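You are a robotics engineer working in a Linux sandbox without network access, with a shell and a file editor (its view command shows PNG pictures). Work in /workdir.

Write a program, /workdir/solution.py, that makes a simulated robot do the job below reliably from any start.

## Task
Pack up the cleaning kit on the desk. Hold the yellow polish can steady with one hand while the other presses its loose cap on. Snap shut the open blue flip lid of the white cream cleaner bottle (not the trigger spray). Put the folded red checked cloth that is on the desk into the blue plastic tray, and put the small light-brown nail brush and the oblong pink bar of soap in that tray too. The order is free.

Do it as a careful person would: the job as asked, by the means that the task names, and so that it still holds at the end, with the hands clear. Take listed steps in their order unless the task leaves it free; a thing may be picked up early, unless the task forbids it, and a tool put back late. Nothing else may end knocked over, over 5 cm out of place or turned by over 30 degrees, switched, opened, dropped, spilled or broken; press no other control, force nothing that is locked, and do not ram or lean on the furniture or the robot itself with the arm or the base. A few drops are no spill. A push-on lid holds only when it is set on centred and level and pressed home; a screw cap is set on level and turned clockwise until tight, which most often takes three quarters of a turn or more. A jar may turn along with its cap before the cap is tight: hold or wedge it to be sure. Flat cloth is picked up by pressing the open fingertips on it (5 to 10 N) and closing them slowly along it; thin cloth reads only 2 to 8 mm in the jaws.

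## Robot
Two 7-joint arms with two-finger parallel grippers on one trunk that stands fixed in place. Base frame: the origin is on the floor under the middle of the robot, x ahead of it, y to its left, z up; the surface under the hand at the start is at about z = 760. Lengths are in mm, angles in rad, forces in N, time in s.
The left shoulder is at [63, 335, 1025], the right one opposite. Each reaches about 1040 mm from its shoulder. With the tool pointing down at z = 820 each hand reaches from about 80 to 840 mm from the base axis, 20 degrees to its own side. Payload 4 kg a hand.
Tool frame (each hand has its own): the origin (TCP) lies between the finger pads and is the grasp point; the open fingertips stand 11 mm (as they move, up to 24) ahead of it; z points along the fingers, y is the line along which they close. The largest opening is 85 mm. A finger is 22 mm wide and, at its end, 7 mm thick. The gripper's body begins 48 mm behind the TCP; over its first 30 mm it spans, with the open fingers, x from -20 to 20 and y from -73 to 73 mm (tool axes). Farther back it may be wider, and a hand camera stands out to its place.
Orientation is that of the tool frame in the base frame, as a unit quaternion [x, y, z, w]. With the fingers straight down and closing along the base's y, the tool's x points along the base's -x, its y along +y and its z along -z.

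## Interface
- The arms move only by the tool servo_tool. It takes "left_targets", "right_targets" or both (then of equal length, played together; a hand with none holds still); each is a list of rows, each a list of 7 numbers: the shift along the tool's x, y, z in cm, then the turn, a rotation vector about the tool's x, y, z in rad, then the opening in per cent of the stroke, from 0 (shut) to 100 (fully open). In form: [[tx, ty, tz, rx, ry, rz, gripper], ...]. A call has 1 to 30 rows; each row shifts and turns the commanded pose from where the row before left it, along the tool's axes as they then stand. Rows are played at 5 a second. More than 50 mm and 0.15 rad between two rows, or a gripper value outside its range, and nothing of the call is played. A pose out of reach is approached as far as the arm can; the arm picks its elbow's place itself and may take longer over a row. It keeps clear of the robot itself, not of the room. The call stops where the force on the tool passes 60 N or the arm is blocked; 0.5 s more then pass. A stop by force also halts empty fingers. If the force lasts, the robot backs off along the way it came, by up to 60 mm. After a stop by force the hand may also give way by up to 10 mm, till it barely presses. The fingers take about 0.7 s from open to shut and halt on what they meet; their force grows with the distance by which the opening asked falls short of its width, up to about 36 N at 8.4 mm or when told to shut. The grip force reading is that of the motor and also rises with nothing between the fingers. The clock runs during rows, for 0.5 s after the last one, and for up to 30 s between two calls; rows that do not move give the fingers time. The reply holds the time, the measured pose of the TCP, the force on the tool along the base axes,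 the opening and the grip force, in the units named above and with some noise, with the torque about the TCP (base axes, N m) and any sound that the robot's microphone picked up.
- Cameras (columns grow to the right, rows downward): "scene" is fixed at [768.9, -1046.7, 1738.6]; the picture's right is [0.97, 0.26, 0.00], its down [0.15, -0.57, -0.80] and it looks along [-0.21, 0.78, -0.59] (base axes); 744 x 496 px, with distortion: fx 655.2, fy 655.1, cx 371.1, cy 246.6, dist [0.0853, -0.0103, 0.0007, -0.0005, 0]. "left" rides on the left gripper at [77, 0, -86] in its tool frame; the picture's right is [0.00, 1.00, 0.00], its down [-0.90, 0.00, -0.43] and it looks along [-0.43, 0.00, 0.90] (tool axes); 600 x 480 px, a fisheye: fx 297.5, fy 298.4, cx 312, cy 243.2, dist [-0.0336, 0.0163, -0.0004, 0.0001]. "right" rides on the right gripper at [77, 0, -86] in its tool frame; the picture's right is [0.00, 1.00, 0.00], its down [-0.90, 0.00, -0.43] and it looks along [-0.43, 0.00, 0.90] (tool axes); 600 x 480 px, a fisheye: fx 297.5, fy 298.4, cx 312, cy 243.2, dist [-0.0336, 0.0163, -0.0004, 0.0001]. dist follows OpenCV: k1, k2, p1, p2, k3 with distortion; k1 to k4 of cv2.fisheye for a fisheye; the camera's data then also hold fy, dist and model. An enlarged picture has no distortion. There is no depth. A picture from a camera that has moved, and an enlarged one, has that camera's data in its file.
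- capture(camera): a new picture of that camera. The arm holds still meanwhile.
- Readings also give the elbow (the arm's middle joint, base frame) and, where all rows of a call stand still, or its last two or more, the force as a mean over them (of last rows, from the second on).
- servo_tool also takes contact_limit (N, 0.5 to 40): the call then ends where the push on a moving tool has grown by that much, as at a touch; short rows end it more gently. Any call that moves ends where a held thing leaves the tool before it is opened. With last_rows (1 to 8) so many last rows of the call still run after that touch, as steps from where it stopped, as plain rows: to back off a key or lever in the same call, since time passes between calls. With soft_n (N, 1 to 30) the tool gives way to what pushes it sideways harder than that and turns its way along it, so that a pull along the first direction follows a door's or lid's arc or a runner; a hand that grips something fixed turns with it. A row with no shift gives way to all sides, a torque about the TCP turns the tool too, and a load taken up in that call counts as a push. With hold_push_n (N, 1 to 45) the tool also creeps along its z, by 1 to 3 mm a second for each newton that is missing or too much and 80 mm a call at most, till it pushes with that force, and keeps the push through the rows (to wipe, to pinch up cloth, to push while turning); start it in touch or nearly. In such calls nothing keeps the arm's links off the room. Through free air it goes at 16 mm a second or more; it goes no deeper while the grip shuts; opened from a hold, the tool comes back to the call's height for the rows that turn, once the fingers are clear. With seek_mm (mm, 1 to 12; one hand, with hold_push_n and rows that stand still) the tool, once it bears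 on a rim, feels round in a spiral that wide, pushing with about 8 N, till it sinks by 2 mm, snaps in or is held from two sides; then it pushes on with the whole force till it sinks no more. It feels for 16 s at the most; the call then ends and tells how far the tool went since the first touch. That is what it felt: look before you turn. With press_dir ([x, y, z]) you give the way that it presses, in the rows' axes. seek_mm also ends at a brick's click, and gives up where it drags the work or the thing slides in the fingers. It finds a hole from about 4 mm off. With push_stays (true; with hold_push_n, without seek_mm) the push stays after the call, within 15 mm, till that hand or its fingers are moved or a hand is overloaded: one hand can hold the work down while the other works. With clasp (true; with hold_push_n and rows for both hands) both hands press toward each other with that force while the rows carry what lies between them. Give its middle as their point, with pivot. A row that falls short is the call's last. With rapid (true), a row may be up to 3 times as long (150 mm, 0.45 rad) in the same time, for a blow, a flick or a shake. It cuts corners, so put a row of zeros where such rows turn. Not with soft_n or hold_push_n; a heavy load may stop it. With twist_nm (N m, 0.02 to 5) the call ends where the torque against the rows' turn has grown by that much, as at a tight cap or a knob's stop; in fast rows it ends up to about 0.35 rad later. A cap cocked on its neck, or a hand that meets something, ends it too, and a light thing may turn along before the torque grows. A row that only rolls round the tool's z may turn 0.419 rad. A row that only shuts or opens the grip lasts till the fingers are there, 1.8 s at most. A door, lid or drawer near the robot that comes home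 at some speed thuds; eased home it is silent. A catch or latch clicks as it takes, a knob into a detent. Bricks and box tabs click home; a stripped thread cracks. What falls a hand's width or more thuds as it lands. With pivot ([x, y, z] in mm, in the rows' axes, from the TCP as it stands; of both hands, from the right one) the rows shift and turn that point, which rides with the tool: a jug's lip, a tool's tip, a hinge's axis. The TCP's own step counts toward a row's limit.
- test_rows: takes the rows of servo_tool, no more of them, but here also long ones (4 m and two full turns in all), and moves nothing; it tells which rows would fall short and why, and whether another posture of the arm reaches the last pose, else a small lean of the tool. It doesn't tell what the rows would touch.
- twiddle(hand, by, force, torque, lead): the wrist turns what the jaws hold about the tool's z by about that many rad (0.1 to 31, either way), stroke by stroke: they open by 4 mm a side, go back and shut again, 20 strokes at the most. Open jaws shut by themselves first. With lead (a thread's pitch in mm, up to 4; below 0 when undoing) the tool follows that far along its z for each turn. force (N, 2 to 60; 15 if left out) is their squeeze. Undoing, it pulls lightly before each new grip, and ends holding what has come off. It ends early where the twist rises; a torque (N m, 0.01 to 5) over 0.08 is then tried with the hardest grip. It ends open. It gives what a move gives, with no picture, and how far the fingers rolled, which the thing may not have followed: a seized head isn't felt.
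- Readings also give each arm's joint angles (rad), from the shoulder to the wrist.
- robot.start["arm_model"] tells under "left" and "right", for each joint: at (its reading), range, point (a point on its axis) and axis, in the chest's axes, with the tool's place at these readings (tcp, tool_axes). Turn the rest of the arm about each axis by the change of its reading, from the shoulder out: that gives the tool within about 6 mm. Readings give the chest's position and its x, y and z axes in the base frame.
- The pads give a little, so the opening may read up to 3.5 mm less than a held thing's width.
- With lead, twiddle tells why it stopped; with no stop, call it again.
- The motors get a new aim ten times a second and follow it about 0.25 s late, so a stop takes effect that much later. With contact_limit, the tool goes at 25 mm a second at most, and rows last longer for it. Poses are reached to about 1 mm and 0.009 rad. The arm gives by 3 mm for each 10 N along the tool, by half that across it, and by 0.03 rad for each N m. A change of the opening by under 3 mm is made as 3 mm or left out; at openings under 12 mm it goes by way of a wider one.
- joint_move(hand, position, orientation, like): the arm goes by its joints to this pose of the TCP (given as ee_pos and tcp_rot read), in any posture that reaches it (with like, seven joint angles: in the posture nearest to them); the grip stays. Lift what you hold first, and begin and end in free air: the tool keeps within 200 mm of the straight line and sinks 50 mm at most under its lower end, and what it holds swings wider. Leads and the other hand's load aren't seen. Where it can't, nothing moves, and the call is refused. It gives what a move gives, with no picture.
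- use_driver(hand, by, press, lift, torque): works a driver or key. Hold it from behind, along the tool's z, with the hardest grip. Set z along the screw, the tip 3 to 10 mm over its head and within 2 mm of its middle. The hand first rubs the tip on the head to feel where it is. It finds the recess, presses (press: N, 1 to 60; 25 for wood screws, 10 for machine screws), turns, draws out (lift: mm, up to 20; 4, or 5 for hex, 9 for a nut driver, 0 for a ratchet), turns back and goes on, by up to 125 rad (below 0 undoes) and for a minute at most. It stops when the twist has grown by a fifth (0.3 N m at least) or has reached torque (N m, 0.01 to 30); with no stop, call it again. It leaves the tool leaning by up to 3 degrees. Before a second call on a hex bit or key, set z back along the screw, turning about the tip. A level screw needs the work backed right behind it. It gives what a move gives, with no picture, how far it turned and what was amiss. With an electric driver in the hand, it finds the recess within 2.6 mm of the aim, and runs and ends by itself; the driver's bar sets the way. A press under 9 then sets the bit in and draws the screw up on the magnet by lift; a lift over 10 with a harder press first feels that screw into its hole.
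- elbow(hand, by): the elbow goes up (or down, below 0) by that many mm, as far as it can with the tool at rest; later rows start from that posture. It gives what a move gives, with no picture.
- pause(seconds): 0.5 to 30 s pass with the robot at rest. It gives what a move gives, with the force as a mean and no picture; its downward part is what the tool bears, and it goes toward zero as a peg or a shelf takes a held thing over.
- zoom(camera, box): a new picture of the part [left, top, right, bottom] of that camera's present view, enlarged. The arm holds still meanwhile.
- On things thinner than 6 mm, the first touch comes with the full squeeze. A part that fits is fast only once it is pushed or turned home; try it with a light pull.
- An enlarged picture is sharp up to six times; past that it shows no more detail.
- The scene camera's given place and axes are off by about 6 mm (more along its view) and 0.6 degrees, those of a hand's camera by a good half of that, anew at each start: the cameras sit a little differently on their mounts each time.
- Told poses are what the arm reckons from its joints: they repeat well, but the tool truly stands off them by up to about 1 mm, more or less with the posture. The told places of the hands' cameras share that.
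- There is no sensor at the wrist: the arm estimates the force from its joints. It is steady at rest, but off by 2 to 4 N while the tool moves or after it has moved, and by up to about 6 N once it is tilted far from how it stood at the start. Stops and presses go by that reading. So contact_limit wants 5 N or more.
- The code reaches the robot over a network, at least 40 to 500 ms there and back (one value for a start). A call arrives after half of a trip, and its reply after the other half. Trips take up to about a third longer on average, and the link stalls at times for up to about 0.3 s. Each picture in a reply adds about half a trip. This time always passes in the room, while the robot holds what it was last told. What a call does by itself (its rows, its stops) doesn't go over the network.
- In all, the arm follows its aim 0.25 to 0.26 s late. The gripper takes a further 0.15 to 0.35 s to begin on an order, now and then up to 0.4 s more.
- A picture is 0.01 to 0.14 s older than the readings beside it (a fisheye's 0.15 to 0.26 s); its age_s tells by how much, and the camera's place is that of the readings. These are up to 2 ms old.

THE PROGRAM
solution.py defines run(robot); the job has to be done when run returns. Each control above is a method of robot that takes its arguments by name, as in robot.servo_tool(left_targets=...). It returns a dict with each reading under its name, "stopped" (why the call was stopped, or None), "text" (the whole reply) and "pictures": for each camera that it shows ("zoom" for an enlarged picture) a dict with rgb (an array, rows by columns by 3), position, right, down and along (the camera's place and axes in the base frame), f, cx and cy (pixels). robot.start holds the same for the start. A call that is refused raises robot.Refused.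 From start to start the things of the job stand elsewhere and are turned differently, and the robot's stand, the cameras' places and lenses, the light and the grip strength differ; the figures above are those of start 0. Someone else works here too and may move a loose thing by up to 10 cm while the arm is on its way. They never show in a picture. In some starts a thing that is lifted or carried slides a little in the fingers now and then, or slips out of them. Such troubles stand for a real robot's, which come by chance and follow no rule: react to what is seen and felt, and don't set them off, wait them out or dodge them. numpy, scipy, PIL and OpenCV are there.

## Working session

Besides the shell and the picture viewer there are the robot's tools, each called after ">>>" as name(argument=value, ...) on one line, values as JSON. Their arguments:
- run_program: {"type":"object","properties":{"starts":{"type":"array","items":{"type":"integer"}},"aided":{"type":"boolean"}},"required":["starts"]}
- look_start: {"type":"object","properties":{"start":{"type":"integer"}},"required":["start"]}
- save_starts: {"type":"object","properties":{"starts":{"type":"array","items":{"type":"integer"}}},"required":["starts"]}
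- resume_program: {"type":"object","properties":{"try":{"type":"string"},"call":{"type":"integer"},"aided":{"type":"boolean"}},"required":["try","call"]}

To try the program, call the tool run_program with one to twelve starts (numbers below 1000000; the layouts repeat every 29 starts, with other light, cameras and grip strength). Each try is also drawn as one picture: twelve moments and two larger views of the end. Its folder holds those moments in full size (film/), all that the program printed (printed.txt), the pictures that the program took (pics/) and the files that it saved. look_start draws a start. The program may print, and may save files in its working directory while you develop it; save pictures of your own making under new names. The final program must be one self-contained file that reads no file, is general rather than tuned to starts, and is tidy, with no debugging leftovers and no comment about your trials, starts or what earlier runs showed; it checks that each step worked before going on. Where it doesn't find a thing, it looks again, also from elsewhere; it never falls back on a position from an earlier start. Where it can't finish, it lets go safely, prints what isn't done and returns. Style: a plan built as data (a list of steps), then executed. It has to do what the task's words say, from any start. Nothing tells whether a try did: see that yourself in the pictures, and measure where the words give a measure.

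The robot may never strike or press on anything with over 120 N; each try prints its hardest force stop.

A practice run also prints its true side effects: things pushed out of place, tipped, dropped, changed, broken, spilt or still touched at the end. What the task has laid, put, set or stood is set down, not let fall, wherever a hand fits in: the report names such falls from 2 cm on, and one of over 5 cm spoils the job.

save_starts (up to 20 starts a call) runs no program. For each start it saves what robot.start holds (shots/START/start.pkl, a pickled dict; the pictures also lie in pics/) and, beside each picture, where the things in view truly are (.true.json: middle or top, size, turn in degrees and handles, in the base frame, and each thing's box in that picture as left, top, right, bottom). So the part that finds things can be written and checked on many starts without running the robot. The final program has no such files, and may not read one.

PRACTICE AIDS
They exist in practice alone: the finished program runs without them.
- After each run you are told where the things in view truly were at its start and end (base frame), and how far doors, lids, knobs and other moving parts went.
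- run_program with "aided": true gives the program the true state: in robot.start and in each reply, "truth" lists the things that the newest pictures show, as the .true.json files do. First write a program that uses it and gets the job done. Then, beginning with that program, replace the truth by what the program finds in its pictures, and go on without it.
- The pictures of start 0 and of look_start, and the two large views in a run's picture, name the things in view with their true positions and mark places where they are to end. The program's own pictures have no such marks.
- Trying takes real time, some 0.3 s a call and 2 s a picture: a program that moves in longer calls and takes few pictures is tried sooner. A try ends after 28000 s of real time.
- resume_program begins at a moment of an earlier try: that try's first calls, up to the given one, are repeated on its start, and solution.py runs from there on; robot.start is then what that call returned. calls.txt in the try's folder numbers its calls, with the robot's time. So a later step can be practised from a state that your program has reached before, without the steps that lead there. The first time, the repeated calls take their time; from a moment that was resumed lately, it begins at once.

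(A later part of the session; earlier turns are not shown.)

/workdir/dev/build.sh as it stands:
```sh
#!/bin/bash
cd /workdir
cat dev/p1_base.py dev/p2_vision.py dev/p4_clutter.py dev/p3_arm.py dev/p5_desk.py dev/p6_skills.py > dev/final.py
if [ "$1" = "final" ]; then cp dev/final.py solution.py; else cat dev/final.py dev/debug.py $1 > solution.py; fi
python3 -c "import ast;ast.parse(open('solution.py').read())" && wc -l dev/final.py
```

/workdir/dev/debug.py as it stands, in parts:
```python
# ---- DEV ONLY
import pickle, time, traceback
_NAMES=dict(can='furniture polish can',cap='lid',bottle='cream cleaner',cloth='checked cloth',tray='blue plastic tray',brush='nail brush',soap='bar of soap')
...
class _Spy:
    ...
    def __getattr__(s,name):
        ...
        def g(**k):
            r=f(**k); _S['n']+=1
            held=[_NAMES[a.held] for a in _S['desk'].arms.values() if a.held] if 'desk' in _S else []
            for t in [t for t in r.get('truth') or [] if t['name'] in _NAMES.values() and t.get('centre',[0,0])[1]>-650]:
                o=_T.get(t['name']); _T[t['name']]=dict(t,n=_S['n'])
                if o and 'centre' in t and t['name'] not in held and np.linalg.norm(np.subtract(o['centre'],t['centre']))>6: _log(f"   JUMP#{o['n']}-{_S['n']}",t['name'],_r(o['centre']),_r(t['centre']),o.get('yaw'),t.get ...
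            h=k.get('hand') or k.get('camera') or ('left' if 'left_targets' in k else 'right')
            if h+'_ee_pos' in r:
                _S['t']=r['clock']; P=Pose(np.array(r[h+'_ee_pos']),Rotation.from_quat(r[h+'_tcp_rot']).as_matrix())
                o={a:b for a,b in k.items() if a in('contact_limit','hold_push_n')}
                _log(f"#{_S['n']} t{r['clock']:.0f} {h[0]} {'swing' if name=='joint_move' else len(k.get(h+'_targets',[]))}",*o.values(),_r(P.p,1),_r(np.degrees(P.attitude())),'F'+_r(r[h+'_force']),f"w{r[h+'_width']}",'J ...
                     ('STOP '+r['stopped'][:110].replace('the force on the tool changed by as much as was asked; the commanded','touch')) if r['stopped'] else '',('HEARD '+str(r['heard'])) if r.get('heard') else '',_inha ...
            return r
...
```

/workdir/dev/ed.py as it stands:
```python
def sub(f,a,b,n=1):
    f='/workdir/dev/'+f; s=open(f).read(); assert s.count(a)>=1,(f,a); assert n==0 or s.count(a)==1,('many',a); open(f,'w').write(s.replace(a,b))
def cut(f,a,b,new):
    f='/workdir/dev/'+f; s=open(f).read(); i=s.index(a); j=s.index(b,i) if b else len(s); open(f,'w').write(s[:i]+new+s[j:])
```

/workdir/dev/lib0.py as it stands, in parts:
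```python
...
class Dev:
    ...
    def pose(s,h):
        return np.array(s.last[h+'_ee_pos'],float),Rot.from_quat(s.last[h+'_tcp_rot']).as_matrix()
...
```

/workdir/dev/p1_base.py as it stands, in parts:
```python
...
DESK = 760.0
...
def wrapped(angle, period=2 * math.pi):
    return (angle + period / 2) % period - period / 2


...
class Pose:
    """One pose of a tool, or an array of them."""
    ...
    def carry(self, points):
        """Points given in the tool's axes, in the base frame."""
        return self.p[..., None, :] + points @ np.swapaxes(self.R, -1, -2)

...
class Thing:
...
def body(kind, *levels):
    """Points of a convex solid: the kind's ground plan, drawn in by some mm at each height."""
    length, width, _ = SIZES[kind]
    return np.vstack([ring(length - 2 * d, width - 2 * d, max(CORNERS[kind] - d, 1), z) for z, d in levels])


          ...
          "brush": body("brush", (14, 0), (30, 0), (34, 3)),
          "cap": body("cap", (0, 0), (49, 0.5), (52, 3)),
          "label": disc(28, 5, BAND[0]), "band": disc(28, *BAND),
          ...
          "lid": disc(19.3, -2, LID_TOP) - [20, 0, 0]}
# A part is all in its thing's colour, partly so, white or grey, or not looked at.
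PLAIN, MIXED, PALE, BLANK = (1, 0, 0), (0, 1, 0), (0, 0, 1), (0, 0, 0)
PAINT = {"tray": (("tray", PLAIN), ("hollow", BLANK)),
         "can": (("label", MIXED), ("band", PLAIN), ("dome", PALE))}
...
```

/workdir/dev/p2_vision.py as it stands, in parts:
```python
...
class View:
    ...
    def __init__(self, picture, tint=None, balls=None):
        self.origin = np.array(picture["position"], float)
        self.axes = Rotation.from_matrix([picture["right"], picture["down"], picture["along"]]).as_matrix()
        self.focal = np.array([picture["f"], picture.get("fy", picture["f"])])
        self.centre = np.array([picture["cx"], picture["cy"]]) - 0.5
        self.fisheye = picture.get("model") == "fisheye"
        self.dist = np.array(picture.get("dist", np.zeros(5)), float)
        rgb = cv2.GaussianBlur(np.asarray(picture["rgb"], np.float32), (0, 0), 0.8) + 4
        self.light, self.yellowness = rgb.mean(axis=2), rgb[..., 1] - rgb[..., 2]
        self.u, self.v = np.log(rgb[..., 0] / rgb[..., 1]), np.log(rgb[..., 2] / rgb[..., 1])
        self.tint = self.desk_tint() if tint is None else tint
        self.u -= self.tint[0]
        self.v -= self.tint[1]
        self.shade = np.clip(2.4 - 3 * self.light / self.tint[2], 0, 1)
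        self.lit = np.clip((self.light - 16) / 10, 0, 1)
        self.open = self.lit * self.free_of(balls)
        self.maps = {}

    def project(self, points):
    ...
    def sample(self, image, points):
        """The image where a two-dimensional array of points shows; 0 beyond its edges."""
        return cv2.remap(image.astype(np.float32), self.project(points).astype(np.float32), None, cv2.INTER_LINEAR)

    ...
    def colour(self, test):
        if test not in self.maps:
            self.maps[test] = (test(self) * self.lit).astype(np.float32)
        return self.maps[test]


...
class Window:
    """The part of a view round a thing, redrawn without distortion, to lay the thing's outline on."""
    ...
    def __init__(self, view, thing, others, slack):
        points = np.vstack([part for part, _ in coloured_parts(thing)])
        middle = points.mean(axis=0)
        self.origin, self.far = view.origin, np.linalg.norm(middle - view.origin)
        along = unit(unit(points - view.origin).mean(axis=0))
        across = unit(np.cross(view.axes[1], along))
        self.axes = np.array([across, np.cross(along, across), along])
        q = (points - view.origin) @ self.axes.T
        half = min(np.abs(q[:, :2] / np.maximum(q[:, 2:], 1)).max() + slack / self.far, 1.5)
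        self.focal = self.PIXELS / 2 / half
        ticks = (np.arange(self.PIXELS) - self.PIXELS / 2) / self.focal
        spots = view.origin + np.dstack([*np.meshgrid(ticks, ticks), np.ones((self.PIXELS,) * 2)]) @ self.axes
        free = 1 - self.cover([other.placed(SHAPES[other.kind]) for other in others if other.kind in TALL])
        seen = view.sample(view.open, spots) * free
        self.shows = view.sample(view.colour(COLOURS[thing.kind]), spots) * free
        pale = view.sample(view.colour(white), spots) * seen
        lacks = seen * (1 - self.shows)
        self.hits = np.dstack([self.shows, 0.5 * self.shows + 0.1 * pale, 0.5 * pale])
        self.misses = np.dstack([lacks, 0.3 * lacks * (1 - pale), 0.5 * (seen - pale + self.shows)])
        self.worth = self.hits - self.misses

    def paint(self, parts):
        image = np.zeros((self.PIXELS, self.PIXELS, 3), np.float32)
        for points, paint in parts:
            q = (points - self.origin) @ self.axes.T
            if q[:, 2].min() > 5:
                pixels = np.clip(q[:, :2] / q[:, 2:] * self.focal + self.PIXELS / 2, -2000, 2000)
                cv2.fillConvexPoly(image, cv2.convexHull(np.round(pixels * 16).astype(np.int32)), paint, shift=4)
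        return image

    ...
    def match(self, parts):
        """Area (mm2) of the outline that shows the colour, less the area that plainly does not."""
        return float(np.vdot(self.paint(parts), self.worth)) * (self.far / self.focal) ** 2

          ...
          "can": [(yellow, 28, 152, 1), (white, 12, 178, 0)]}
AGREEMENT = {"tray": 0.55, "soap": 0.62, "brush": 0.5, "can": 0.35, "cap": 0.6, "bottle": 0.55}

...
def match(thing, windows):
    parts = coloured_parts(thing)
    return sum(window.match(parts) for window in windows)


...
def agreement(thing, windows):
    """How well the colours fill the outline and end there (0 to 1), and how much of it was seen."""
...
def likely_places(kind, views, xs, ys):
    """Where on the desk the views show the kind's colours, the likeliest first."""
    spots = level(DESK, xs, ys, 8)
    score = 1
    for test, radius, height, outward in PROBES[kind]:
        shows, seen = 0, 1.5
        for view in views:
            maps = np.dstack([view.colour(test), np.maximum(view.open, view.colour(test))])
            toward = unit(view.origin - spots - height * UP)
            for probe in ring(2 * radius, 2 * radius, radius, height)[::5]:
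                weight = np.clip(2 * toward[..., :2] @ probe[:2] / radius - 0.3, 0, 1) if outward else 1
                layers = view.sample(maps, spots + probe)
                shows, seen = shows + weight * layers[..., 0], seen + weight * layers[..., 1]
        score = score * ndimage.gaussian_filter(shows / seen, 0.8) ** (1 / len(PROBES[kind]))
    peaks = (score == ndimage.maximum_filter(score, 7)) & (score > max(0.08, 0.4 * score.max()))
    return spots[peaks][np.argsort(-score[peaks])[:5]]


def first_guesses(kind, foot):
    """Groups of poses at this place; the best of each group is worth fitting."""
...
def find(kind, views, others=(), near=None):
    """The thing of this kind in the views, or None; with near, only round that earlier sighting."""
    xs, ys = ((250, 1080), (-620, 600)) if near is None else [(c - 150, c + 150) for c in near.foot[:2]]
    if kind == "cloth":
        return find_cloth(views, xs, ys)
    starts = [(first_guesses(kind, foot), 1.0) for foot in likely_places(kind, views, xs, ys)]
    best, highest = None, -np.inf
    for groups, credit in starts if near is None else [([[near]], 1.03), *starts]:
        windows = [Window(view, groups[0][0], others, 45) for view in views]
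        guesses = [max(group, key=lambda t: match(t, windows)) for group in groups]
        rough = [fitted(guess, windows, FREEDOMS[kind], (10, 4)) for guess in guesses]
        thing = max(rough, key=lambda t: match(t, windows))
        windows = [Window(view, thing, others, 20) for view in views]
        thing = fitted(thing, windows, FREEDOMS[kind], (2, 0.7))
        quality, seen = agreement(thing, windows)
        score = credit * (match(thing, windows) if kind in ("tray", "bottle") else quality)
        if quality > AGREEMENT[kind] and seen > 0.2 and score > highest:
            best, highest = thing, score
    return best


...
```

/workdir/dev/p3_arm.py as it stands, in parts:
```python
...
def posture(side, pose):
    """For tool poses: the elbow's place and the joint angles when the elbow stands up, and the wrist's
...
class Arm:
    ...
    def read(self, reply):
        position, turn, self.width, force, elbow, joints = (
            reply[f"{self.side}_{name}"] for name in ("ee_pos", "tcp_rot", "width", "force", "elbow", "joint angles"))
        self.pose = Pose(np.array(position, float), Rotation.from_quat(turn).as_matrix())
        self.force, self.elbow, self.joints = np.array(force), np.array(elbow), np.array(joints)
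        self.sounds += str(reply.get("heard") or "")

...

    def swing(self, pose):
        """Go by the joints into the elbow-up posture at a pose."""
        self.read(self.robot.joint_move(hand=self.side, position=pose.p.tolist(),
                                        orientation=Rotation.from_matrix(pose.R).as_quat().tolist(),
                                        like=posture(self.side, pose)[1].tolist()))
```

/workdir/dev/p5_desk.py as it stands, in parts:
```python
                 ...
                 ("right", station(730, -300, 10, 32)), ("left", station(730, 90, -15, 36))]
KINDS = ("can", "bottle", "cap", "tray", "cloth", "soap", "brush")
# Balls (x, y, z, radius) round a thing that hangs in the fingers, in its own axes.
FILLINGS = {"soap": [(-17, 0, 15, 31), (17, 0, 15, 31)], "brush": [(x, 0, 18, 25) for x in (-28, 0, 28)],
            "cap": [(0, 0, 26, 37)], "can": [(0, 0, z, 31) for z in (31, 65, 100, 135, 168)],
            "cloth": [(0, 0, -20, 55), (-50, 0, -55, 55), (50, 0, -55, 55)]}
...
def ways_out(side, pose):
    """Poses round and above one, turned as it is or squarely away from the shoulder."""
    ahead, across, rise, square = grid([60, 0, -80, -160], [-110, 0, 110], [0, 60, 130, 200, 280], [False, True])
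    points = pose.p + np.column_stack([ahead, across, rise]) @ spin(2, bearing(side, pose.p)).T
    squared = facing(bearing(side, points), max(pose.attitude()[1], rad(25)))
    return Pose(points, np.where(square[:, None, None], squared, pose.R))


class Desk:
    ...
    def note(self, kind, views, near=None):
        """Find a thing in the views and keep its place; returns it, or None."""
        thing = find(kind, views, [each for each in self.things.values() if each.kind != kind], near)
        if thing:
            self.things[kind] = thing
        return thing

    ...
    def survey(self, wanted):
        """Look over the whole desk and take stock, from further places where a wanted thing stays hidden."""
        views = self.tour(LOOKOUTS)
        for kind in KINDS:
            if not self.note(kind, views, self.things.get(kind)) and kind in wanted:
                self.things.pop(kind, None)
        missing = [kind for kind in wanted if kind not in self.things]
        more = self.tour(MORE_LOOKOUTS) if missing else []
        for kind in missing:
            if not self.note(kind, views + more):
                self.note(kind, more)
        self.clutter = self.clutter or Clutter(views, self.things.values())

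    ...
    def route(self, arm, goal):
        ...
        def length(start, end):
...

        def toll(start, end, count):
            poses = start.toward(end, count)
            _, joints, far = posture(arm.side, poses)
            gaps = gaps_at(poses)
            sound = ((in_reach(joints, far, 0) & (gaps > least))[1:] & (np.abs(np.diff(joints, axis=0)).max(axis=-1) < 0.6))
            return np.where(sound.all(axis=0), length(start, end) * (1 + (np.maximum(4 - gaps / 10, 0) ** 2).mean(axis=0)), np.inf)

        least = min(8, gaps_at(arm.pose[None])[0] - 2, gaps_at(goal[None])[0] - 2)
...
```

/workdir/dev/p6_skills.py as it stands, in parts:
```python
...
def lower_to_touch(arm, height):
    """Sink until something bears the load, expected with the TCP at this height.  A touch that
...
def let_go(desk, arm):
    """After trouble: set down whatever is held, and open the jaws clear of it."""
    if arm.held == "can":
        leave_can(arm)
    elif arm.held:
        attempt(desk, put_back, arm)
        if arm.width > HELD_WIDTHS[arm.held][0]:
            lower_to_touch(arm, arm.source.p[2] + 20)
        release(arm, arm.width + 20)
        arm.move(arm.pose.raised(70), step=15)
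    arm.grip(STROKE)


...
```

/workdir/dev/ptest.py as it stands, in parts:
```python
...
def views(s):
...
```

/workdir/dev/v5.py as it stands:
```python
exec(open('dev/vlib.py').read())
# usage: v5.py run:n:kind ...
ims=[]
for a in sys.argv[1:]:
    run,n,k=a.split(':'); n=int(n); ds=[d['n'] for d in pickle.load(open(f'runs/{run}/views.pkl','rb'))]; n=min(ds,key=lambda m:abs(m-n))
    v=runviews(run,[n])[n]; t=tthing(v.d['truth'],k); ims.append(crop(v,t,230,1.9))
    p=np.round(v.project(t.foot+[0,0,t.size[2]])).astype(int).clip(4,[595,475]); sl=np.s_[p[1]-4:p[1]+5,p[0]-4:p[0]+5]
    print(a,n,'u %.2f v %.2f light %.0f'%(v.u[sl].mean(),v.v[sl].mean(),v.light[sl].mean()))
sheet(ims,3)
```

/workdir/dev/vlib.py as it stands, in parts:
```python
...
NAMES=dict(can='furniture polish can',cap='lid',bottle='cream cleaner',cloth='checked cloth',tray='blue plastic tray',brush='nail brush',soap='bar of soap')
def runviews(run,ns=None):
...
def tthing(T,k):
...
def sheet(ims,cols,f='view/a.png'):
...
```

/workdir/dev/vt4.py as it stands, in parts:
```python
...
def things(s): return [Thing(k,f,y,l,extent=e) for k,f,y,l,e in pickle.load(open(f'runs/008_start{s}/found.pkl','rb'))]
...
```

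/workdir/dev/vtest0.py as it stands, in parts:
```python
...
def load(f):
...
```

```bash
cd /workdir && python3 - <<'E'
exec(open('/workdir/dev/ed.py').read())
f='p1_base.py'
cut(f,'# A part is all in its','PAINT = ','''# A part is all in its thing's colour, partly so, white or grey, or holds other things.
PLAIN, MIXED, PALE, ROOMY = (1, 0, 0, 0), (0, 1, 0, 0), (0, 0, 1, 0), (0, 0, 0, 1)
''')
sub(f,'("hollow", BLANK)','("hollow", ROOMY)')
sub(f,'''"cap": body("cap", (0, 0), (49, 0.5), (52, 3))''','''"cap": body("cap", (0, 1), (49, 1.5), (52, 4))''')
f='p2_vision.py'
sub(f,'''        self.lit = np.clip(''','''        self.glare = np.clip(5 * self.light / self.tint[2] - 6.3, 0, 1)
        self.lit = np.clip(''')
cut(f,'        lacks = seen * (1 - self.shows)','        self.worth','''        lacks = seen * (1 - self.shows) * (1 - 0.85 * view.sample(view.glare, spots))
        self.hits = np.dstack([self.shows, 0.5 * self.shows + 0.1 * pale, 0.5 * pale, self.shows])
        self.misses = np.dstack([lacks, 0.3 * lacks * (1 - pale), 0.5 * (seen - pale + self.shows), 0 * lacks])
''')
sub(f,'np.zeros((self.PIXELS, self.PIXELS, 3), np.float32)','np.zeros((self.PIXELS, self.PIXELS, 4), np.float32)')
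sub(f,'np.maximum(view.open, view.colour(test))','np.maximum(view.open * (1 - 0.85 * view.glare), view.colour(test))')
sub(f,'"soap": 0.62','"soap": 0.7')
f='p3_arm.py'
cut(f,'    def swing(self',None,'''    def swing(self, pose, tries=3):
        """Go by the joints into the elbow-up posture at a pose."""
        try:
            self.read(self.robot.joint_move(hand=self.side, position=pose.p.tolist(),
                                            orientation=Rotation.from_matrix(pose.R).as_quat().tolist(),
                                            like=posture(self.side, pose)[1].tolist()))
        except self.robot.Refused:
            if tries == 1:
                raise
            self.swing(pose, tries - 1)
''')
f='p5_desk.py'
sub(f,'''"soap": [(-17, 0, 15, 31), (17, 0, 15, 31)], "brush": [(x, 0, 18, 25) for x in (-28, 0, 28)],
''','''"soap": [(x, y, 15, 19) for x in (-26, 0, 26) for y in (-12, 12)],
            "brush": [(x, 0, 18, 23) for x in (-30, -10, 10, 30)],
''')
sub(f,'[0, 60, 130, 200, 280]','[0, 25, 65, 130, 200, 280]')
sub(f,'''        for kind in KINDS:
            if not self.note(kind''','''        for kind in KINDS[2:] if "can" in self.fastened else KINDS:
            if not self.note(kind''')
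sub(f,'KINDS = ("can", "bottle", "cap",','KINDS = ("can", "cap", "bottle",')
sub(f,'''            return np.where(sound.all(axis=0), length(start, end) * (1 + (np.maximum(4 - gaps / 10, 0) ** 2).mean(axis=0)), np.inf)
''','''            risk = np.maximum(3.5 - gaps / 10, 0) ** 2 + (arm.load is not None) * ((poses.p[..., 2] - DESK) / 120) ** 2
            return np.where(sound.all(axis=0), length(start, end) * (1 + risk.mean(axis=0)), np.inf)
''')
f='p6_skills.py'
sub(f,'lower_to_touch(arm, arm.source.p[2] + 20)','lower_to_touch(arm, arm.source.p[2])')
sub('debug.py',"'left_targets' in k else 'right')\n","'left_targets' in k else 'right')\n            if r.get('stopped'): r['stopped']=re.sub(r'stopped in row (\\d+) \\(\\w+ hand\\): ',r'r\\1 ',r['stopped']).split('; the commanded')[0]\n")
sub('debug.py',"import pickle,","import re, pickle,")
sub('debug.py',"replace('the force on the tool changed by as much as was asked; the commanded','touch')","replace('the force on the tool changed by as much as was asked','touch')")
E
dev/build.sh; cat > dev/vt9.py <<'E'
# replay every logged sighting of the given runs with the present finder
exec(open('dev/vlib.py').read())
import re
kinds=sys.argv[1].split(',')
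for run in sys.argv[2:]:
    V=runviews(run); ns=list(V); line=run+':'
    for m in re.finditer(r'see#(\d+) (\w+) (\d+) ',open(f'runs/{run}/log.txt').read()):
        n,k,c=int(m[1]),m[2],int(m[3])
        if k not in kinds: continue
        i=ns.index(n); vs=[V[j] for j in ns[i-c+1:i+1]]; d=vs[-1].d
        if NAMES[k] not in d['truth']: continue
        th={a:Thing(a,f,y,l,extent=e) for a,(f,y,l,e,*_) in d['things'].items()}; tr=tthing(d['truth'],k); o=[t for a,t in th.items() if a!=k]
        t=find(k,vs,o,(replace(tr,foot=tr.foot*[1,1,0]+[3,3,760]) if k in th else None))
        if t is None: line+=f' {k[:2]}{n}:NONE'; continue
        e=np.linalg.norm((t.foot-tr.foot)[:2]); dy=abs(np.degrees(wrapped(t.yaw-tr.yaw,np.pi)))*(k not in('can','cap'))
        line+=' %s%d:%.0f'%(k[:2],n,100*agreement(t,[Window(v,t,o,20) for v in vs])[0])+(f'(e{e:.0f},{dy:.0f}d)' if e>6 or dy>6 else '')
    print(line,flush=True)
E
python3 dev/vt9.py tray,soap,cap 011_start4 011_start3 & python3 dev/vt9.py tray,soap,cap,brush,bottle 011_start1 011_start0; wait
```

```text
1410 dev/final.py
011_start1: bo8:81 ca8:91 tr8:89 so8:88 br8:77 bo13:82 bo15:85 bo27:83(e2,26d) tr41:85 so49:90 so51:90 so53:91 so55:92 tr61:89 tr64:88 tr67:89 tr70:88 bo86:86(e2,9d) ca86:90 tr86:88 so86:87 br86:85 so89:91 so91:92 br101:90 br103:89 tr109:89 br117:86 ca129:92 ca131:90 bo170:86(e2,11d) ca170:NONE tr170:87 so170:NONE br170:72
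011_start4: ca8:79 tr8:78 so8:80 tr51:81 so59:89 so61:87 tr67:76(e34,90d) tr70:82 tr72:81 tr74:82 so81:73 ca92:79 tr92:77 so92:NONE so95:NONE ca106:79 tr106:78 so106:NONE so109:NONE tr121:85 ca139:83 ca141:79 ca155:79 tr155:77 so155:NONE ca166:75 ca168:80 ca183:79 tr183:77 so183:NONE ca194:79 ca196:80 so204:NONE so206:NONE ca217:79 tr217:77 so217:NONE so220:NONE ca230:81 ca232:81 ca248:81 tr248:78 so248:NONE ca259:82 ca261:80 ca277:81 tr277:78 so277:NONE ca288:81
011_start0: bo8:83 ca8:65 tr8:83 so8:85 br8:84 bo13:81 bo15:84 bo28:83(e4,18d) tr41:88 so49:92 so51:91 tr57:83(e6,1d) tr60:84(e6,1d) so67:87 br70:92 br72:91 tr78:81 tr81:85 br88:87 ca99:80 ca101:86
011_start3: ca8:89 tr8:87 so8:89 tr40:87 so49:91 so51:80 so53:91 so55:90 tr61:81 tr64:84 tr67:82 tr70:81 ca86:89 tr86:87 so86:89 so89:91 so91:91 tr97:85 so104:88 tr116:82 ca134:89 ca136:85
```

```bash
cd /workdir && python3 - <<'E'
exec(open('/workdir/dev/ed.py').read())
f='p2_vision.py'
sub(f,'(first_guesses(kind, foot), 1.0)','(first_guesses(kind, foot), 0)')
sub(f,'[([[near]], 1.03), *starts]','[([[near]], 0.15), *starts]')
sub(f,'''        score = credit * (match(thing, windows) if kind in ("tray", "bottle") else quality)
        if quality > AGREEMENT[kind]''','''        score = match(thing, windows) if kind == "bottle" else quality + credit
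        if quality + credit > AGREEMENT[kind]''')
sub(f,'"can": 0.35','"can": 0.4')
E
dev/build.sh
```

```text
1410 dev/final.py
```

>>> run_program(starts=[5,6,7,8,9,10,11,12], aided=true)

```text
start 5: the program ran to its end; ended at 276 s after 121 calls; force stops 0; side effects: none; picture: runs/012_start5/film.png
truly, at the start (base frame, mm): furniture polish can middle [924.0, 212.0, 857.0], turned 145.0 degrees; cream cleaner flip lid middle [670.0, -230.0, 987.0], turned to 80.0 degrees (shut 0.0, open 150.0); checked cloth middle [568.0, 277.0, 765.0], its own corners [[665.0, 181.0, 761.0], [653.0, 181.0, 768.0], [668.0, 223.0, 766.0], [664.0, 198.0, 764.0]], 25% lying open; blue plastic tray middle [567.0, -35.0, 790.0], turned 96.0 degrees; nail brush middle [788.0, 29.0, 777.0], turned 76.0 degrees; bar of soap middle [843.0, 371.0, 775.0], turned 13.0 degrees
truly, at the end (base frame, mm): furniture polish can middle [926.0, 210.0, 857.0], turned 140.0 degrees; cream cleaner flip lid middle [670.0, -250.0, 970.0], turned to -0.0 degrees (shut 0.0, open 150.0); checked cloth middle [513.0, -32.0, 782.0], its own corners [[542.0, -131.0, 771.0], [487.0, -87.0, 766.0], [452.0, -102.0, 783.0], [444.0, -92.0, 771.0]], 16% lying open; blue plastic tray middle [567.0, -35.0, 790.0], turned 96.0 degrees; nail brush middle [637.0, 31.0, 781.0], turned 50.0 degrees; bar of soap middle [649.0, -63.0, 779.0], turned -25.0 degrees; cream cleaner middle [670.0, -250.0, 863.0], turned 0.0 degrees
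truly, parts that move: cream cleaner flip lid turns from 0 (shut) to 150 (open) degrees: 80 at the start, -0 to 80 on the way, -0 at the end; spray bottle trigger turns from 0 (shut) to 20 (open) degrees: -0 at the start, -0 to -0 on the way, -0 at the end
All done.

start 6: the program ran to its end; ended at 367 s after 149 calls; force stops 0; side effects: none; picture: runs/012_start6/film.png
truly, at the start (base frame, mm): furniture polish can middle [690.0, 168.0, 857.0], turned 40.0 degrees; cream cleaner flip lid middle [620.0, -280.0, 987.0], turned to 80.0 degrees (shut 0.0, open 150.0); checked cloth middle [518.0, 227.0, 765.0], its own corners [[615.0, 131.0, 761.0], [603.0, 131.0, 768.0], [618.0, 173.0, 766.0], [614.0, 148.0, 764.0]], 25% lying open; blue plastic tray middle [487.0, -38.0, 790.0], turned -2.0 degrees; nail brush middle [847.0, 98.0, 777.0], turned -38.0 degrees; bar of soap middle [709.0, 49.0, 775.0], turned -22.0 degrees
truly, at the end (base frame, mm): furniture polish can middle [691.0, 173.0, 857.0], turned 43.0 degrees; cream cleaner flip lid middle [620.0, -300.0, 970.0], turned to -0.0 degrees (shut 0.0, open 150.0); checked cloth middle [486.0, 24.0, 783.0], its own corners [[569.0, 20.0, 765.0], [566.0, 20.0, 765.0], [561.0, -39.0, 766.0], [548.0, -55.0, 766.0]], 17% lying open; blue plastic tray middle [487.0, -38.0, 790.0], turned -2.0 degrees; nail brush middle [432.0, -112.0, 781.0], turned -122.0 degrees; bar of soap middle [516.0, -100.0, 779.0], turned -62.0 degrees; cream cleaner middle [620.0, -300.0, 863.0], turned 0.0 degrees; lid middle [691.0, 173.0, 950.0], turned -46.0 degrees
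truly, parts that move: cream cleaner flip lid turns from 0 (shut) to 150 (open) degrees: 80 at the start, -0 to 80 on the way, -0 at the end; spray bottle trigger turns from 0 (shut) to 20 (open) degrees: -0 at the start, -0 to -0 on the way, -0 at the end
#99 the right hand was stopped: r6 the held thing left the tool
#99 the cap is not in the right hand, whose jaws read 47 mm
All done.

start 7: the program ran to its end; ended at 296 s after 128 calls; force stops 0; side effects: none; picture: runs/012_start7/film.png
truly, at the start (base frame, mm): furniture polish can middle [780.0, 29.0, 857.0], turned 167.0 degrees; cream cleaner flip lid middle [620.0, -280.0, 987.0], turned to 80.0 degrees (shut 0.0, open 150.0); checked cloth middle [518.0, 227.0, 765.0], its own corners [[615.0, 131.0, 761.0], [603.0, 131.0, 768.0], [618.0, 173.0, 766.0], [614.0, 148.0, 764.0]], 25% lying open; blue plastic tray middle [442.0, -87.0, 790.0], turned 177.0 degrees; nail brush middle [775.0, 178.0, 777.0], turned -149.0 degrees; bar of soap middle [836.0, 302.0, 775.0], turned 58.0 degrees; cream cleaner middle [620.0, -300.0, 863.0], turned 0.0 degrees
truly, at the end (base frame, mm): furniture polish can middle [781.0, 31.0, 857.0], turned 168.0 degrees; cream cleaner flip lid middle [620.0, -300.0, 970.0], turned to -0.0 degrees (shut 0.0, open 150.0); checked cloth middle [440.0, -40.0, 780.0], its own corners [[517.0, -44.0, 765.0], [506.0, -46.0, 766.0], [535.0, -75.0, 768.0], [530.0, -104.0, 765.0]], 18% lying open; blue plastic tray middle [442.0, -87.0, 790.0], turned 177.0 degrees; nail brush middle [388.0, -160.0, 781.0], turned 43.0 degrees; bar of soap middle [479.0, -170.0, 779.0], turned -62.0 degrees; cream cleaner middle [620.0, -300.0, 863.0], turned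 0.0 degrees
truly, parts that move: cream cleaner flip lid turns from 0 (shut) to 150 (open) degrees: 80 at the start, -0 to 80 on the way, -0 at the end; spray bottle trigger turns from 0 (shut) to 20 (open) degrees: -0 at the start, -0 to -0 on the way, -0 at the end
#69 the brush is not quite where it was
All done.

start 8: the program ran to its end; ended at 224 s after 93 calls; force stops 0; side effects: none; picture: runs/012_start8/film.png
truly, at the start (base frame, mm): furniture polish can middle [732.0, -226.0, 857.0], turned -81.0 degrees; cream cleaner flip lid middle [570.0, -280.0, 987.0], turned to 80.0 degrees (shut 0.0, open 150.0); checked cloth middle [468.0, 227.0, 765.0], its own corners [[565.0, 131.0, 761.0], [553.0, 131.0, 768.0], [568.0, 173.0, 766.0], [564.0, 148.0, 764.0]], 25% lying open; blue plastic tray middle [503.0, -97.0, 790.0], turned -7.0 degrees; nail brush middle [756.0, 148.0, 777.0], turned 93.0 degrees; bar of soap middle [782.0, 266.0, 775.0], turned 15.0 degrees; cream cleaner middle [570.0, -300.0, 863.0], turned 0.0 degrees
truly, at the end (base frame, mm): furniture polish can middle [732.0, -226.0, 857.0], turned -81.0 degrees; cream cleaner flip lid middle [570.0, -300.0, 970.0], turned to -0.0 degrees (shut 0.0, open 150.0); checked cloth middle [504.0, -49.0, 782.0], its own corners [[601.0, -28.0, 769.0], [538.0, -94.0, 765.0], [592.0, -93.0, 775.0], [565.0, -114.0, 772.0]], 16% lying open; blue plastic tray middle [503.0, -97.0, 790.0], turned -7.0 degrees; nail brush middle [441.0, -147.0, 781.0], turned 173.0 degrees; bar of soap middle [514.0, -180.0, 779.0], turned -128.0 degrees; cream cleaner middle [570.0, -300.0, 863.0], turned 0.0 degrees; spray bottle trigger middle [894.0, 294.0, 985.0], turned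 to -0.0 degrees (shut 0.0, open 20.0); tumbler middle [770.0, -630.0, 806.0], turned 0.0 degrees
truly, parts that move: cream cleaner flip lid turns from 0 (shut) to 150 (open) degrees: 80 at the start, -0 to 80 on the way, -0 at the end; spray bottle trigger turns from 0 (shut) to 20 (open) degrees: -0 at the start, -0 to -0 on the way, -0 at the end
#91 the yellow outline is not clear
#91 the can can't be held where it is needed
#91 the can can't be held where it is needed
#91 the can can't be held where it is needed
#91 the can can't be held where it is needed
#91 the can can't be held where it is needed
Not done: press the cap on the can

start 9: the program ran to its end; ended at 304 s after 137 calls; force stops 0; side effects: none; picture: runs/012_start9/film.png
truly, at the start (base frame, mm): furniture polish can middle [862.0, -50.0, 857.0], turned 83.0 degrees; cream cleaner flip lid middle [620.0, -330.0, 987.0], turned to 80.0 degrees (shut 0.0, open 150.0); checked cloth middle [518.0, 177.0, 765.0], its own corners [[615.0, 81.0, 761.0], [603.0, 81.0, 768.0], [618.0, 123.0, 766.0], [614.0, 98.0, 764.0]], 25% lying open; blue plastic tray middle [454.0, -78.0, 790.0], turned -90.0 degrees; nail brush middle [853.0, 234.0, 777.0], turned 49.0 degrees; bar of soap middle [692.0, 195.0, 775.0], turned -84.0 degrees
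truly, at the end (base frame, mm): furniture polish can middle [864.0, -49.0, 857.0], turned 84.0 degrees; cream cleaner flip lid middle [620.0, -350.0, 970.0], turned to -0.0 degrees (shut 0.0, open 150.0); checked cloth middle [408.0, -72.0, 781.0], its own corners [[414.0, -151.0, 765.0], [416.0, -154.0, 766.0], [348.0, -126.0, 765.0], [339.0, -119.0, 765.0]], 16% lying open; blue plastic tray middle [454.0, -78.0, 790.0], turned -90.0 degrees; nail brush middle [535.0, -137.0, 781.0], turned -135.0 degrees; bar of soap middle [531.0, -63.0, 779.0], turned -1.0 degrees; cream cleaner middle [620.0, -350.0, 863.0], turned 0.0 degrees
truly, parts that move: cream cleaner flip lid turns from 0 (shut) to 150 (open) degrees: 80 at the start, -0 to 80 on the way, -0 at the end; spray bottle trigger turns from 0 (shut) to 20 (open) degrees: -0 at the start, -0 to -0 on the way, -0 at the end; left desk drawer slides from 0 (shut) to 380 (open) mm: 0 at the start, 0 to 0 on the way, 0 at the end
#74 the brush is not quite where it was
All done.

start 10: the program ran to its end; ended at 296 s after 124 calls; force stops 0; side effects: none; picture: runs/012_start10/film.png
truly, at the start (base frame, mm): furniture polish can middle [905.0, -141.0, 857.0], turned 130.0 degrees; cream cleaner flip lid middle [620.0, -330.0, 987.0], turned to 80.0 degrees (shut 0.0, open 150.0); checked cloth middle [518.0, 177.0, 765.0], its own corners [[615.0, 81.0, 761.0], [603.0, 81.0, 768.0], [618.0, 123.0, 766.0], [614.0, 98.0, 764.0]], 25% lying open; blue plastic tray middle [414.0, -204.0, 790.0], turned -178.0 degrees; nail brush middle [873.0, 264.0, 777.0], turned -96.0 degrees; bar of soap middle [720.0, 276.0, 775.0], turned -55.0 degrees; cream cleaner middle [620.0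, -350.0, 863.0], turned 0.0 degrees
truly, at the end (base frame, mm): furniture polish can middle [732.0, -39.0, 857.0], turned 133.0 degrees; cream cleaner flip lid middle [620.0, -350.0, 970.0], turned to -0.0 degrees (shut 0.0, open 150.0); checked cloth middle [408.0, -157.0, 781.0], its own corners [[468.0, -173.0, 765.0], [474.0, -174.0, 766.0], [476.0, -222.0, 769.0], [474.0, -226.0, 766.0]], 17% lying open; blue plastic tray middle [414.0, -204.0, 790.0], turned -178.0 degrees; nail brush middle [481.0, -283.0, 781.0], turned 122.0 degrees; bar of soap middle [398.0, -288.0, 779.0], turned -88.0 degrees; cream cleaner middle [620.0, -350.0, 863.0], turned 0.0 degrees
truly, parts that move: cream cleaner flip lid turns from 0 (shut) to 150 (open) degrees: 80 at the start, -0 to 80 on the way, -0 at the end; spray bottle trigger turns from 0 (shut) to 20 (open) degrees: -0 at the start, -0 to -0 on the way, -0 at the end
All done.

start 11: the program ran to its end; ended at 531 s after 250 calls; force stops 0; side effects: none; picture: runs/012_start11/film.png
truly, at the start (base frame, mm): furniture polish can middle [748.0, 25.0, 857.0], turned -160.0 degrees; cream cleaner flip lid middle [570.0, -280.0, 987.0], turned to 80.0 degrees (shut 0.0, open 150.0); checked cloth middle [468.0, 227.0, 765.0], its own corners [[565.0, 131.0, 761.0], [553.0, 131.0, 768.0], [568.0, 173.0, 766.0], [564.0, 148.0, 764.0]], 25% lying open; blue plastic tray middle [480.0, -96.0, 790.0], turned 72.0 degrees; nail brush middle [640.0, 302.0, 777.0], turned -178.0 degrees; bar of soap middle [825.0, 146.0, 775.0], turned 98.0 degrees; cream cleaner middle [570.0, -300.0, 863.0], turned 0.0 degrees
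truly, at the end (base frame, mm): furniture polish can middle [749.0, 26.0, 857.0], turned -160.0 degrees; cream cleaner flip lid middle [571.0, -300.0, 970.0], turned to -0.0 degrees (shut 0.0, open 150.0); checked cloth middle [425.0, -74.0, 781.0], its own corners [[388.0, -117.0, 765.0], [372.0, -107.0, 765.0], [345.0, -104.0, 769.0], [343.0, -107.0, 765.0]], 16% lying open; blue plastic tray middle [480.0, -96.0, 790.0], turned 72.0 degrees; nail brush middle [558.0, -67.0, 781.0], turned 102.0 degrees; bar of soap middle [531.0, -165.0, 779.0], turned 101.0 degrees; cream cleaner middle [571.0, -300.0, 863.0], turned 0.0 degrees; spray bottle trigger middle [894.0, 294.0, 985.0], turned to -0.0 degrees (shut 0.0, open 20.0); tumbler middle [770.0, -630.0, 806.0], turned 0.0 degrees
truly, parts that move: cream cleaner flip lid turns from 0 (shut) to 150 (open) degrees: 80 at the start, -0 to 80 on the way, -0 at the end; spray bottle trigger turns from 0 (shut) to 20 (open) degrees: -0 at the start, -0 to -0 on the way, -0 at the end; middle desk drawer slides from 0 (shut) to 380 (open) mm: 0 at the start, 0 to 0 on the way, 0 at the end; left desk drawer slides from 0 (shut) to 380 (open) mm: 0 at the start, 0 to 0 on the way, 0 at the end
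#115 the left hand was stopped: r4 the held thing left the tool
#115 the brush is not in the left hand, whose jaws read 0 mm
Not done: snap the flip lid shut

start 12: the program ran to its end; ended at 303 s after 122 calls; force stops 0; side effects: none; picture: runs/012_start12/film.png
truly, at the start (base frame, mm): furniture polish can middle [710.0, 241.0, 857.0], turned 176.0 degrees; cream cleaner flip lid middle [570.0, -230.0, 987.0], turned to 80.0 degrees (shut 0.0, open 150.0); checked cloth middle [468.0, 277.0, 765.0], its own corners [[565.0, 181.0, 761.0], [553.0, 181.0, 768.0], [568.0, 223.0, 766.0], [564.0, 198.0, 764.0]], 25% lying open; blue plastic tray middle [431.0, -13.0, 790.0], turned -63.0 degrees; nail brush middle [804.0, 339.0, 777.0], turned -65.0 degrees; bar of soap middle [736.0, 140.0, 775.0], turned -6.0 degrees; cream cleaner middle [570.0, -250.0, 863.0], turned 0.0 degrees
truly, at the end (base frame, mm): furniture polish can middle [709.0, 242.0, 857.0], turned 176.0 degrees; cream cleaner flip lid middle [570.0, -250.0, 970.0], turned to -0.0 degrees (shut 0.0, open 150.0); checked cloth middle [476.0, 16.0, 780.0], its own corners [[486.0, -51.0, 765.0], [489.0, -62.0, 766.0], [455.0, -76.0, 765.0], [457.0, -70.0, 765.0]], 17% lying open; blue plastic tray middle [431.0, -13.0, 790.0], turned -63.0 degrees; nail brush middle [336.0, -5.0, 781.0], turned 162.0 degrees; bar of soap middle [404.0, -80.0, 779.0], turned -46.0 degrees; lid middle [709.0, 242.0, 950.0], turned 45.0 degrees; cream cleaner middle [570.0, -250.0, 863.0], turned 0.0 degrees; spray bottle trigger middle [894.0, 344.0, 985.0], turned to -0.0 degrees (shut 0.0, open 20.0); tumbler middle [770.0, -580.0, 806.0], turned 0.0 degrees; coaster middle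 [610.0, -690.0, 763.0], turned 0.0 degrees
truly, parts that move: cream cleaner flip lid turns from 0 (shut) to 150 (open) degrees: 80 at the start, -0 to 80 on the way, -0 at the end; spray bottle trigger turns from 0 (shut) to 20 (open) degrees: -0 at the start, -0 to -0 on the way, -0 at the end; left desk drawer slides from 0 (shut) to 380 (open) mm: 0 at the start, 0 to 0 on the way, 0 at the end
#52 the soap is not quite where it was
All done.
```

```bash
cd /workdir && echo S6; grep -B5 -A14 -m1 'left the tool' runs/012_start6/log.txt | cut -c1-165; grep -h ' cap [14] ' runs/012_start6/log.txt | cut -c1-100; echo S8; tail -30 runs/012_start8/log.txt | grep -v '^==' | head -9 | cut -c1-150; echo S11; grep -B2 -A4 -m1 'left the tool' runs/012_start11/log.txt | cut -c1-165;  grep -E 'bottle|click' runs/012_start11/log.txt | head -9 | cut -c1-120; echo S10; tail -16 runs/012_start10/log.txt | cut -c1-140; grep -h JUMP runs/012*/log.txt | grep -v -E 'flip lid|cloth| lid ' | cut -c1-120
```

```text
S6
   see#95 cap 1 [800,-133] 0  q0.89 err[0,7] z786 tilt0
#96 t227 r 10 14 [800.4,-132.6,795] [15,31] F[-1,1,-0] w84.7 J[-0.1,1.2,0.2,0.4,-0.2]   
   JUMP#96-97 lid [800,-140,786] [799,-134,786] 0.0 3.0 0
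#97 t229 r 2 [800.2,-132.6,795.4] [15,31] F[-1,1,-0] w51.3 J[-0.1,1.2,0.2,0.4,-0.2]   
#98 t231 r 3 [799.5,-133.1,840] [15,31] F[-1,0,-2] w51.3 J[-0.1,1.2,0.2,0.5,-0.2]   [cap [-6,0,7] t0]
#99 t234 r 19 [770.2,-17.4,854] [25,31] F[0,0,-1] w46.9 J[-0.2,1.1,0.3,0.5,-0.2] STOP r6 the held thing left the tool  [cap [-39,20,56] t0]
TROUBLE the right hand was stopped: r6 the held thing left the tool
== let_go right cpu20
== put_back right cpu20
TROUBLE the cap is not in the right hand, whose jaws read 47 mm
#100 t236 r 2 [770.4,-17.6,853.8] [25,31] F[0,1,-1] w66.9 J[-0.2,1.1,0.3,0.5,-0.2]   [cap [-39,20,55] t0]
#101 t237 r 5 [770.2,-17.1,924.1] [25,31] F[-1,0,-1] w66.9 J[-0.2,1,0.3,0.7,-0.1]   
#102 t239 r 2 [770.2,-17.2,924.1] [25,31] F[-1,0,-0] w84.7 J[-0.2,1,0.3,0.7,-0.1]   
== let_go left cpu20
#103 t240 l 2 [690.9,167.8,878.7] [10,85] F[-1,-1,-0] w85.1 J[-0.1,2,-0.7,-1.5,0.1]   [can [-22,-0,1] t0]
#104 t243 l 8 [582.7,148.6,888.2] [10,85] F[-1,-1,-0] w85.1 J[-0.2,2.2,-0.9,-1.7,0]   
== carry_out press the cap on the can cpu20
#105 t247 l 11 [699.4,378.4,1130.3] [4,88] F[-1,-1,1] w85.1 J[0,2.2,0,-1,-0]   
#106 t254 l swing [540.8,479.1,1129.4] [-5,14] F[2,-1,-1] w85.1 J[0,1.3,-0.1,1.4,0.5]   
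#107 t260 r 17 [540.2,-478.5,1129.7] [5,14] F[-0,1,-0] w84.7 J[-0.2,1.3,-0.1,1.4,0.4]   
   see#8 cap 4 [801,-134] 0  q0.85 err[1,6] z786 tilt0
   see#93 cap 1 [800,-133] 0  q0.90 err[0,7] z786 tilt0
   see#95 cap 1 [800,-133] 0  q0.89 err[0,7] z786 tilt0
   see#117 cap 4 [774,-34] 0  q0.85 err[0,4] z786 tilt0
   see#128 cap 1 [776,-39] 0  q0.88 err[2,-1] z786 tilt0
   see#130 cap 1 [777,-40] 0  q0.83 err[3,-2] z786 tilt0
S8
#89 t197 l swing [700,379.6,1129.8] [4,88] F[0,0,2] w85.1 J[-0,2.2,0,-1,-0]   
#90 t202 l 17 [642.9,-152.7,888.8] [-40,85] F[2,1,2] w85.1 J[-0.2,1.8,0,-1.2,0.2]   
   see#91 can 1 [756,-251] 0  q0.84 err[24,-25] z857 tilt0
TROUBLE the yellow outline is not clear
TROUBLE the can can't be held where it is needed
TROUBLE the can can't be held where it is needed
TROUBLE the can can't be held where it is needed
TROUBLE the can can't be held where it is needed
TROUBLE the can can't be held where it is needed
S11
#113 t255 l 2 [636.2,301.5,785] [1,0] F[-0,-1,0] w35.5 J[0.3,1.4,-0.3,0.9,0.2]   
#114 t257 l 3 [635.8,302.2,829.8] [1,0] F[1,-0,-2] w35.5 J[0.3,1.3,-0.3,1,0.1]   [brush [4,-1,8] t0]
#115 t259 l 17 [617.8,215.1,844.1] [-18,0] F[-1,0,1] w0.0 J[0.2,1.3,-0.2,1,0.2] STOP r4 the held thing left the tool  [brush [-10,-65,67] t0]
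TROUBLE the left hand was stopped: r4 the held thing left the tool
== let_go left cpu28
== put_back left cpu28
TROUBLE the brush is not in the left hand, whose jaws read 0 mm
   see#8 bottle 4 [569,-301] 90 lid81 q0.76 err[-1,-1] 0d z863 tilt0
   see#13 bottle 2 [574,-304] 106 lid3 q0.82 err[4,-4] 16d z863 tilt0
   see#15 bottle 1 [576,-306] 97 lid80 q0.83 err[6,-6] 7d z863 tilt0
#21 t58 r 6 28 [576,-305.6,998.7] [16,1] F[-6,-2,29] w0.0 J[-0.3,1.3,0.2,1.3,0.1]  HEARD click 
   see#28 bottle 2 [573,-303] 76 lid28 q0.83 err[3,-3] -14d z863 tilt0
   see#32 bottle 2 [573,-303] 78 lid28 q0.82 err[3,-3] -12d z863 tilt0
   see#34 bottle 1 [573,-305] 309 lid12 q0.86 err[3,-5] -141d z863 tilt0
   see#49 bottle 2 [574,-305] 89 lid29 q0.82 err[4,-5] -1d z863 tilt0
   see#53 bottle 2 [574,-302] -80 lid31 q0.83 err[4,-2] -170d z863 tilt0
S10
#111 t264 r 2 [732.9,-38.7,1015.1] [0,22] F[-1,0,0] w0.0 J[-0.1,0.8,0.3,1.2,-0.5]   
#112 t265 r 1 [728.2,-38,1016.8] [0,22] F[-0,-0,0] w0.0 J[-0.1,0.8,0.3,1.2,-0.6]   
#113 t268 r 9 6 [728.4,-37.2,1003.2] [0,22] F[-1,0,2] w0.0 J[-0.1,0.8,0.3,1.2,-0.6] STOP r9 touch  
#114 t269 r 6 20 [729.3,-36.6,1002.1] [0,24] F[-4,-1,19] w0.0 J[-0.1,0.8,0.3,1.1,-0.6]   
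#115 t271 r 6 28 [728.8,-36.7,1001.7] [0,24] F[-7,-2,28] w0.0 J[-0.1,0.9,0.3,1.1,-0.6]  HEARD snap 
#116 t273 r 4 [729.1,-37.2,1013.8] [0,23] F[-1,0,-0] w0.0 J[-0.1,0.8,0.3,1.2,-0.6]   
#117 t274 r 3 [728.8,-36.3,1042.4] [-0,24] F[-2,-1,-0] w0.0 J[-0.1,0.7,0.2,1.2,-0.5]   
#118 t276 r 2 [729.1,-37.1,1042.9] [0,24] F[-1,-1,-0] w85.2 J[-0.1,0.8,0.3,1.2,-0.5]   
#119 t280 r 14 [541.3,-479.8,1131.6] [5,14] F[-2,1,-0] w85.2 J[-0.1,1.3,-0.1,1.4,0.4]   
#120 t282 l 2 [726.2,-36.9,878] [-17,85] F[-2,-3,-0] w85.2 J[-0.1,1.7,-0.3,-1.3,0.2]   [can [-20,0,8] t0]
#121 t284 l 8 [621.3,-3.7,887.7] [-18,85] F[-2,-4,-0] w85.2 J[-0.2,2.1,-0.4,-1.6,0.1]   
== park left cpu23
#122 t288 l 14 [701,380.5,1129.3] [4,88] F[-4,-3,0] w85.2 J[0.1,2.2,0,-1,-0]   
#123 t295 l swing [540.2,480.1,1130.4] [-5,14] F[0,-0,-2] w85.2 J[0,1.3,-0.1,1.4,0.5]   
== park right cpu23
#124 t296 r 1 [540.3,-480.9,1129.4] [5,13] F[-1,-1,0] w85.2 J[-0.1,1.3,-0.1,1.4,0.4]   
   JUMP#50-51 bar of soap [736,140,775] [786,156,775] -6.0 -1.0 0
   JUMP#125-126 furniture polish can [690,168,857] [691,174,858] 40.0 43.0 1
   JUMP#67-68 nail brush [775,178,777] [781,234,777] -149.0 -151.0 0
   JUMP#72-73 nail brush [853,234,777] [757,246,777] 49.0 47.0 0
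```

```bash
cd /workdir && cat > dev/v6.py <<'E'
exec(open('dev/vlib.py').read())
ims=[]
for run in('012_start5','012_start6','012_start11'):
    V=list(runviews(run,[d['n'] for d in pickle.load(open(f'runs/{run}/views.pkl','rb'))[:2]]).values())
    for v in V[:1]:
        P=Pose(*v.d['poses'][v.d['side']]); S=3; im=cv2.resize(np.clip(v.rgb[270:440,130:500]*1.5,0,255).astype(np.uint8),None,fx=S,fy=S,interpolation=cv2.INTER_CUBIC)
        for s in(1,-1):
            pts=np.array([(x,s*y,z) for x in(-11,11) for y in(42.5,49.5) for z in(11,-26)],float)
            for i in range(8):
                for j in(1,2,4):
                    if not i&j:
                        q=(v.project(P.carry(np.linspace(pts[i],pts[i|j],6)))+.5-[130,270])*S-.5
                        cv2.polylines(im,[np.round(q*16).astype(np.int32)],False,(255,0,0),1,cv2.LINE_AA,4)
        ims.append(im)
sheet(ims,1)
E
python3 dev/v6.py && echo ok
```

```text
ok
```

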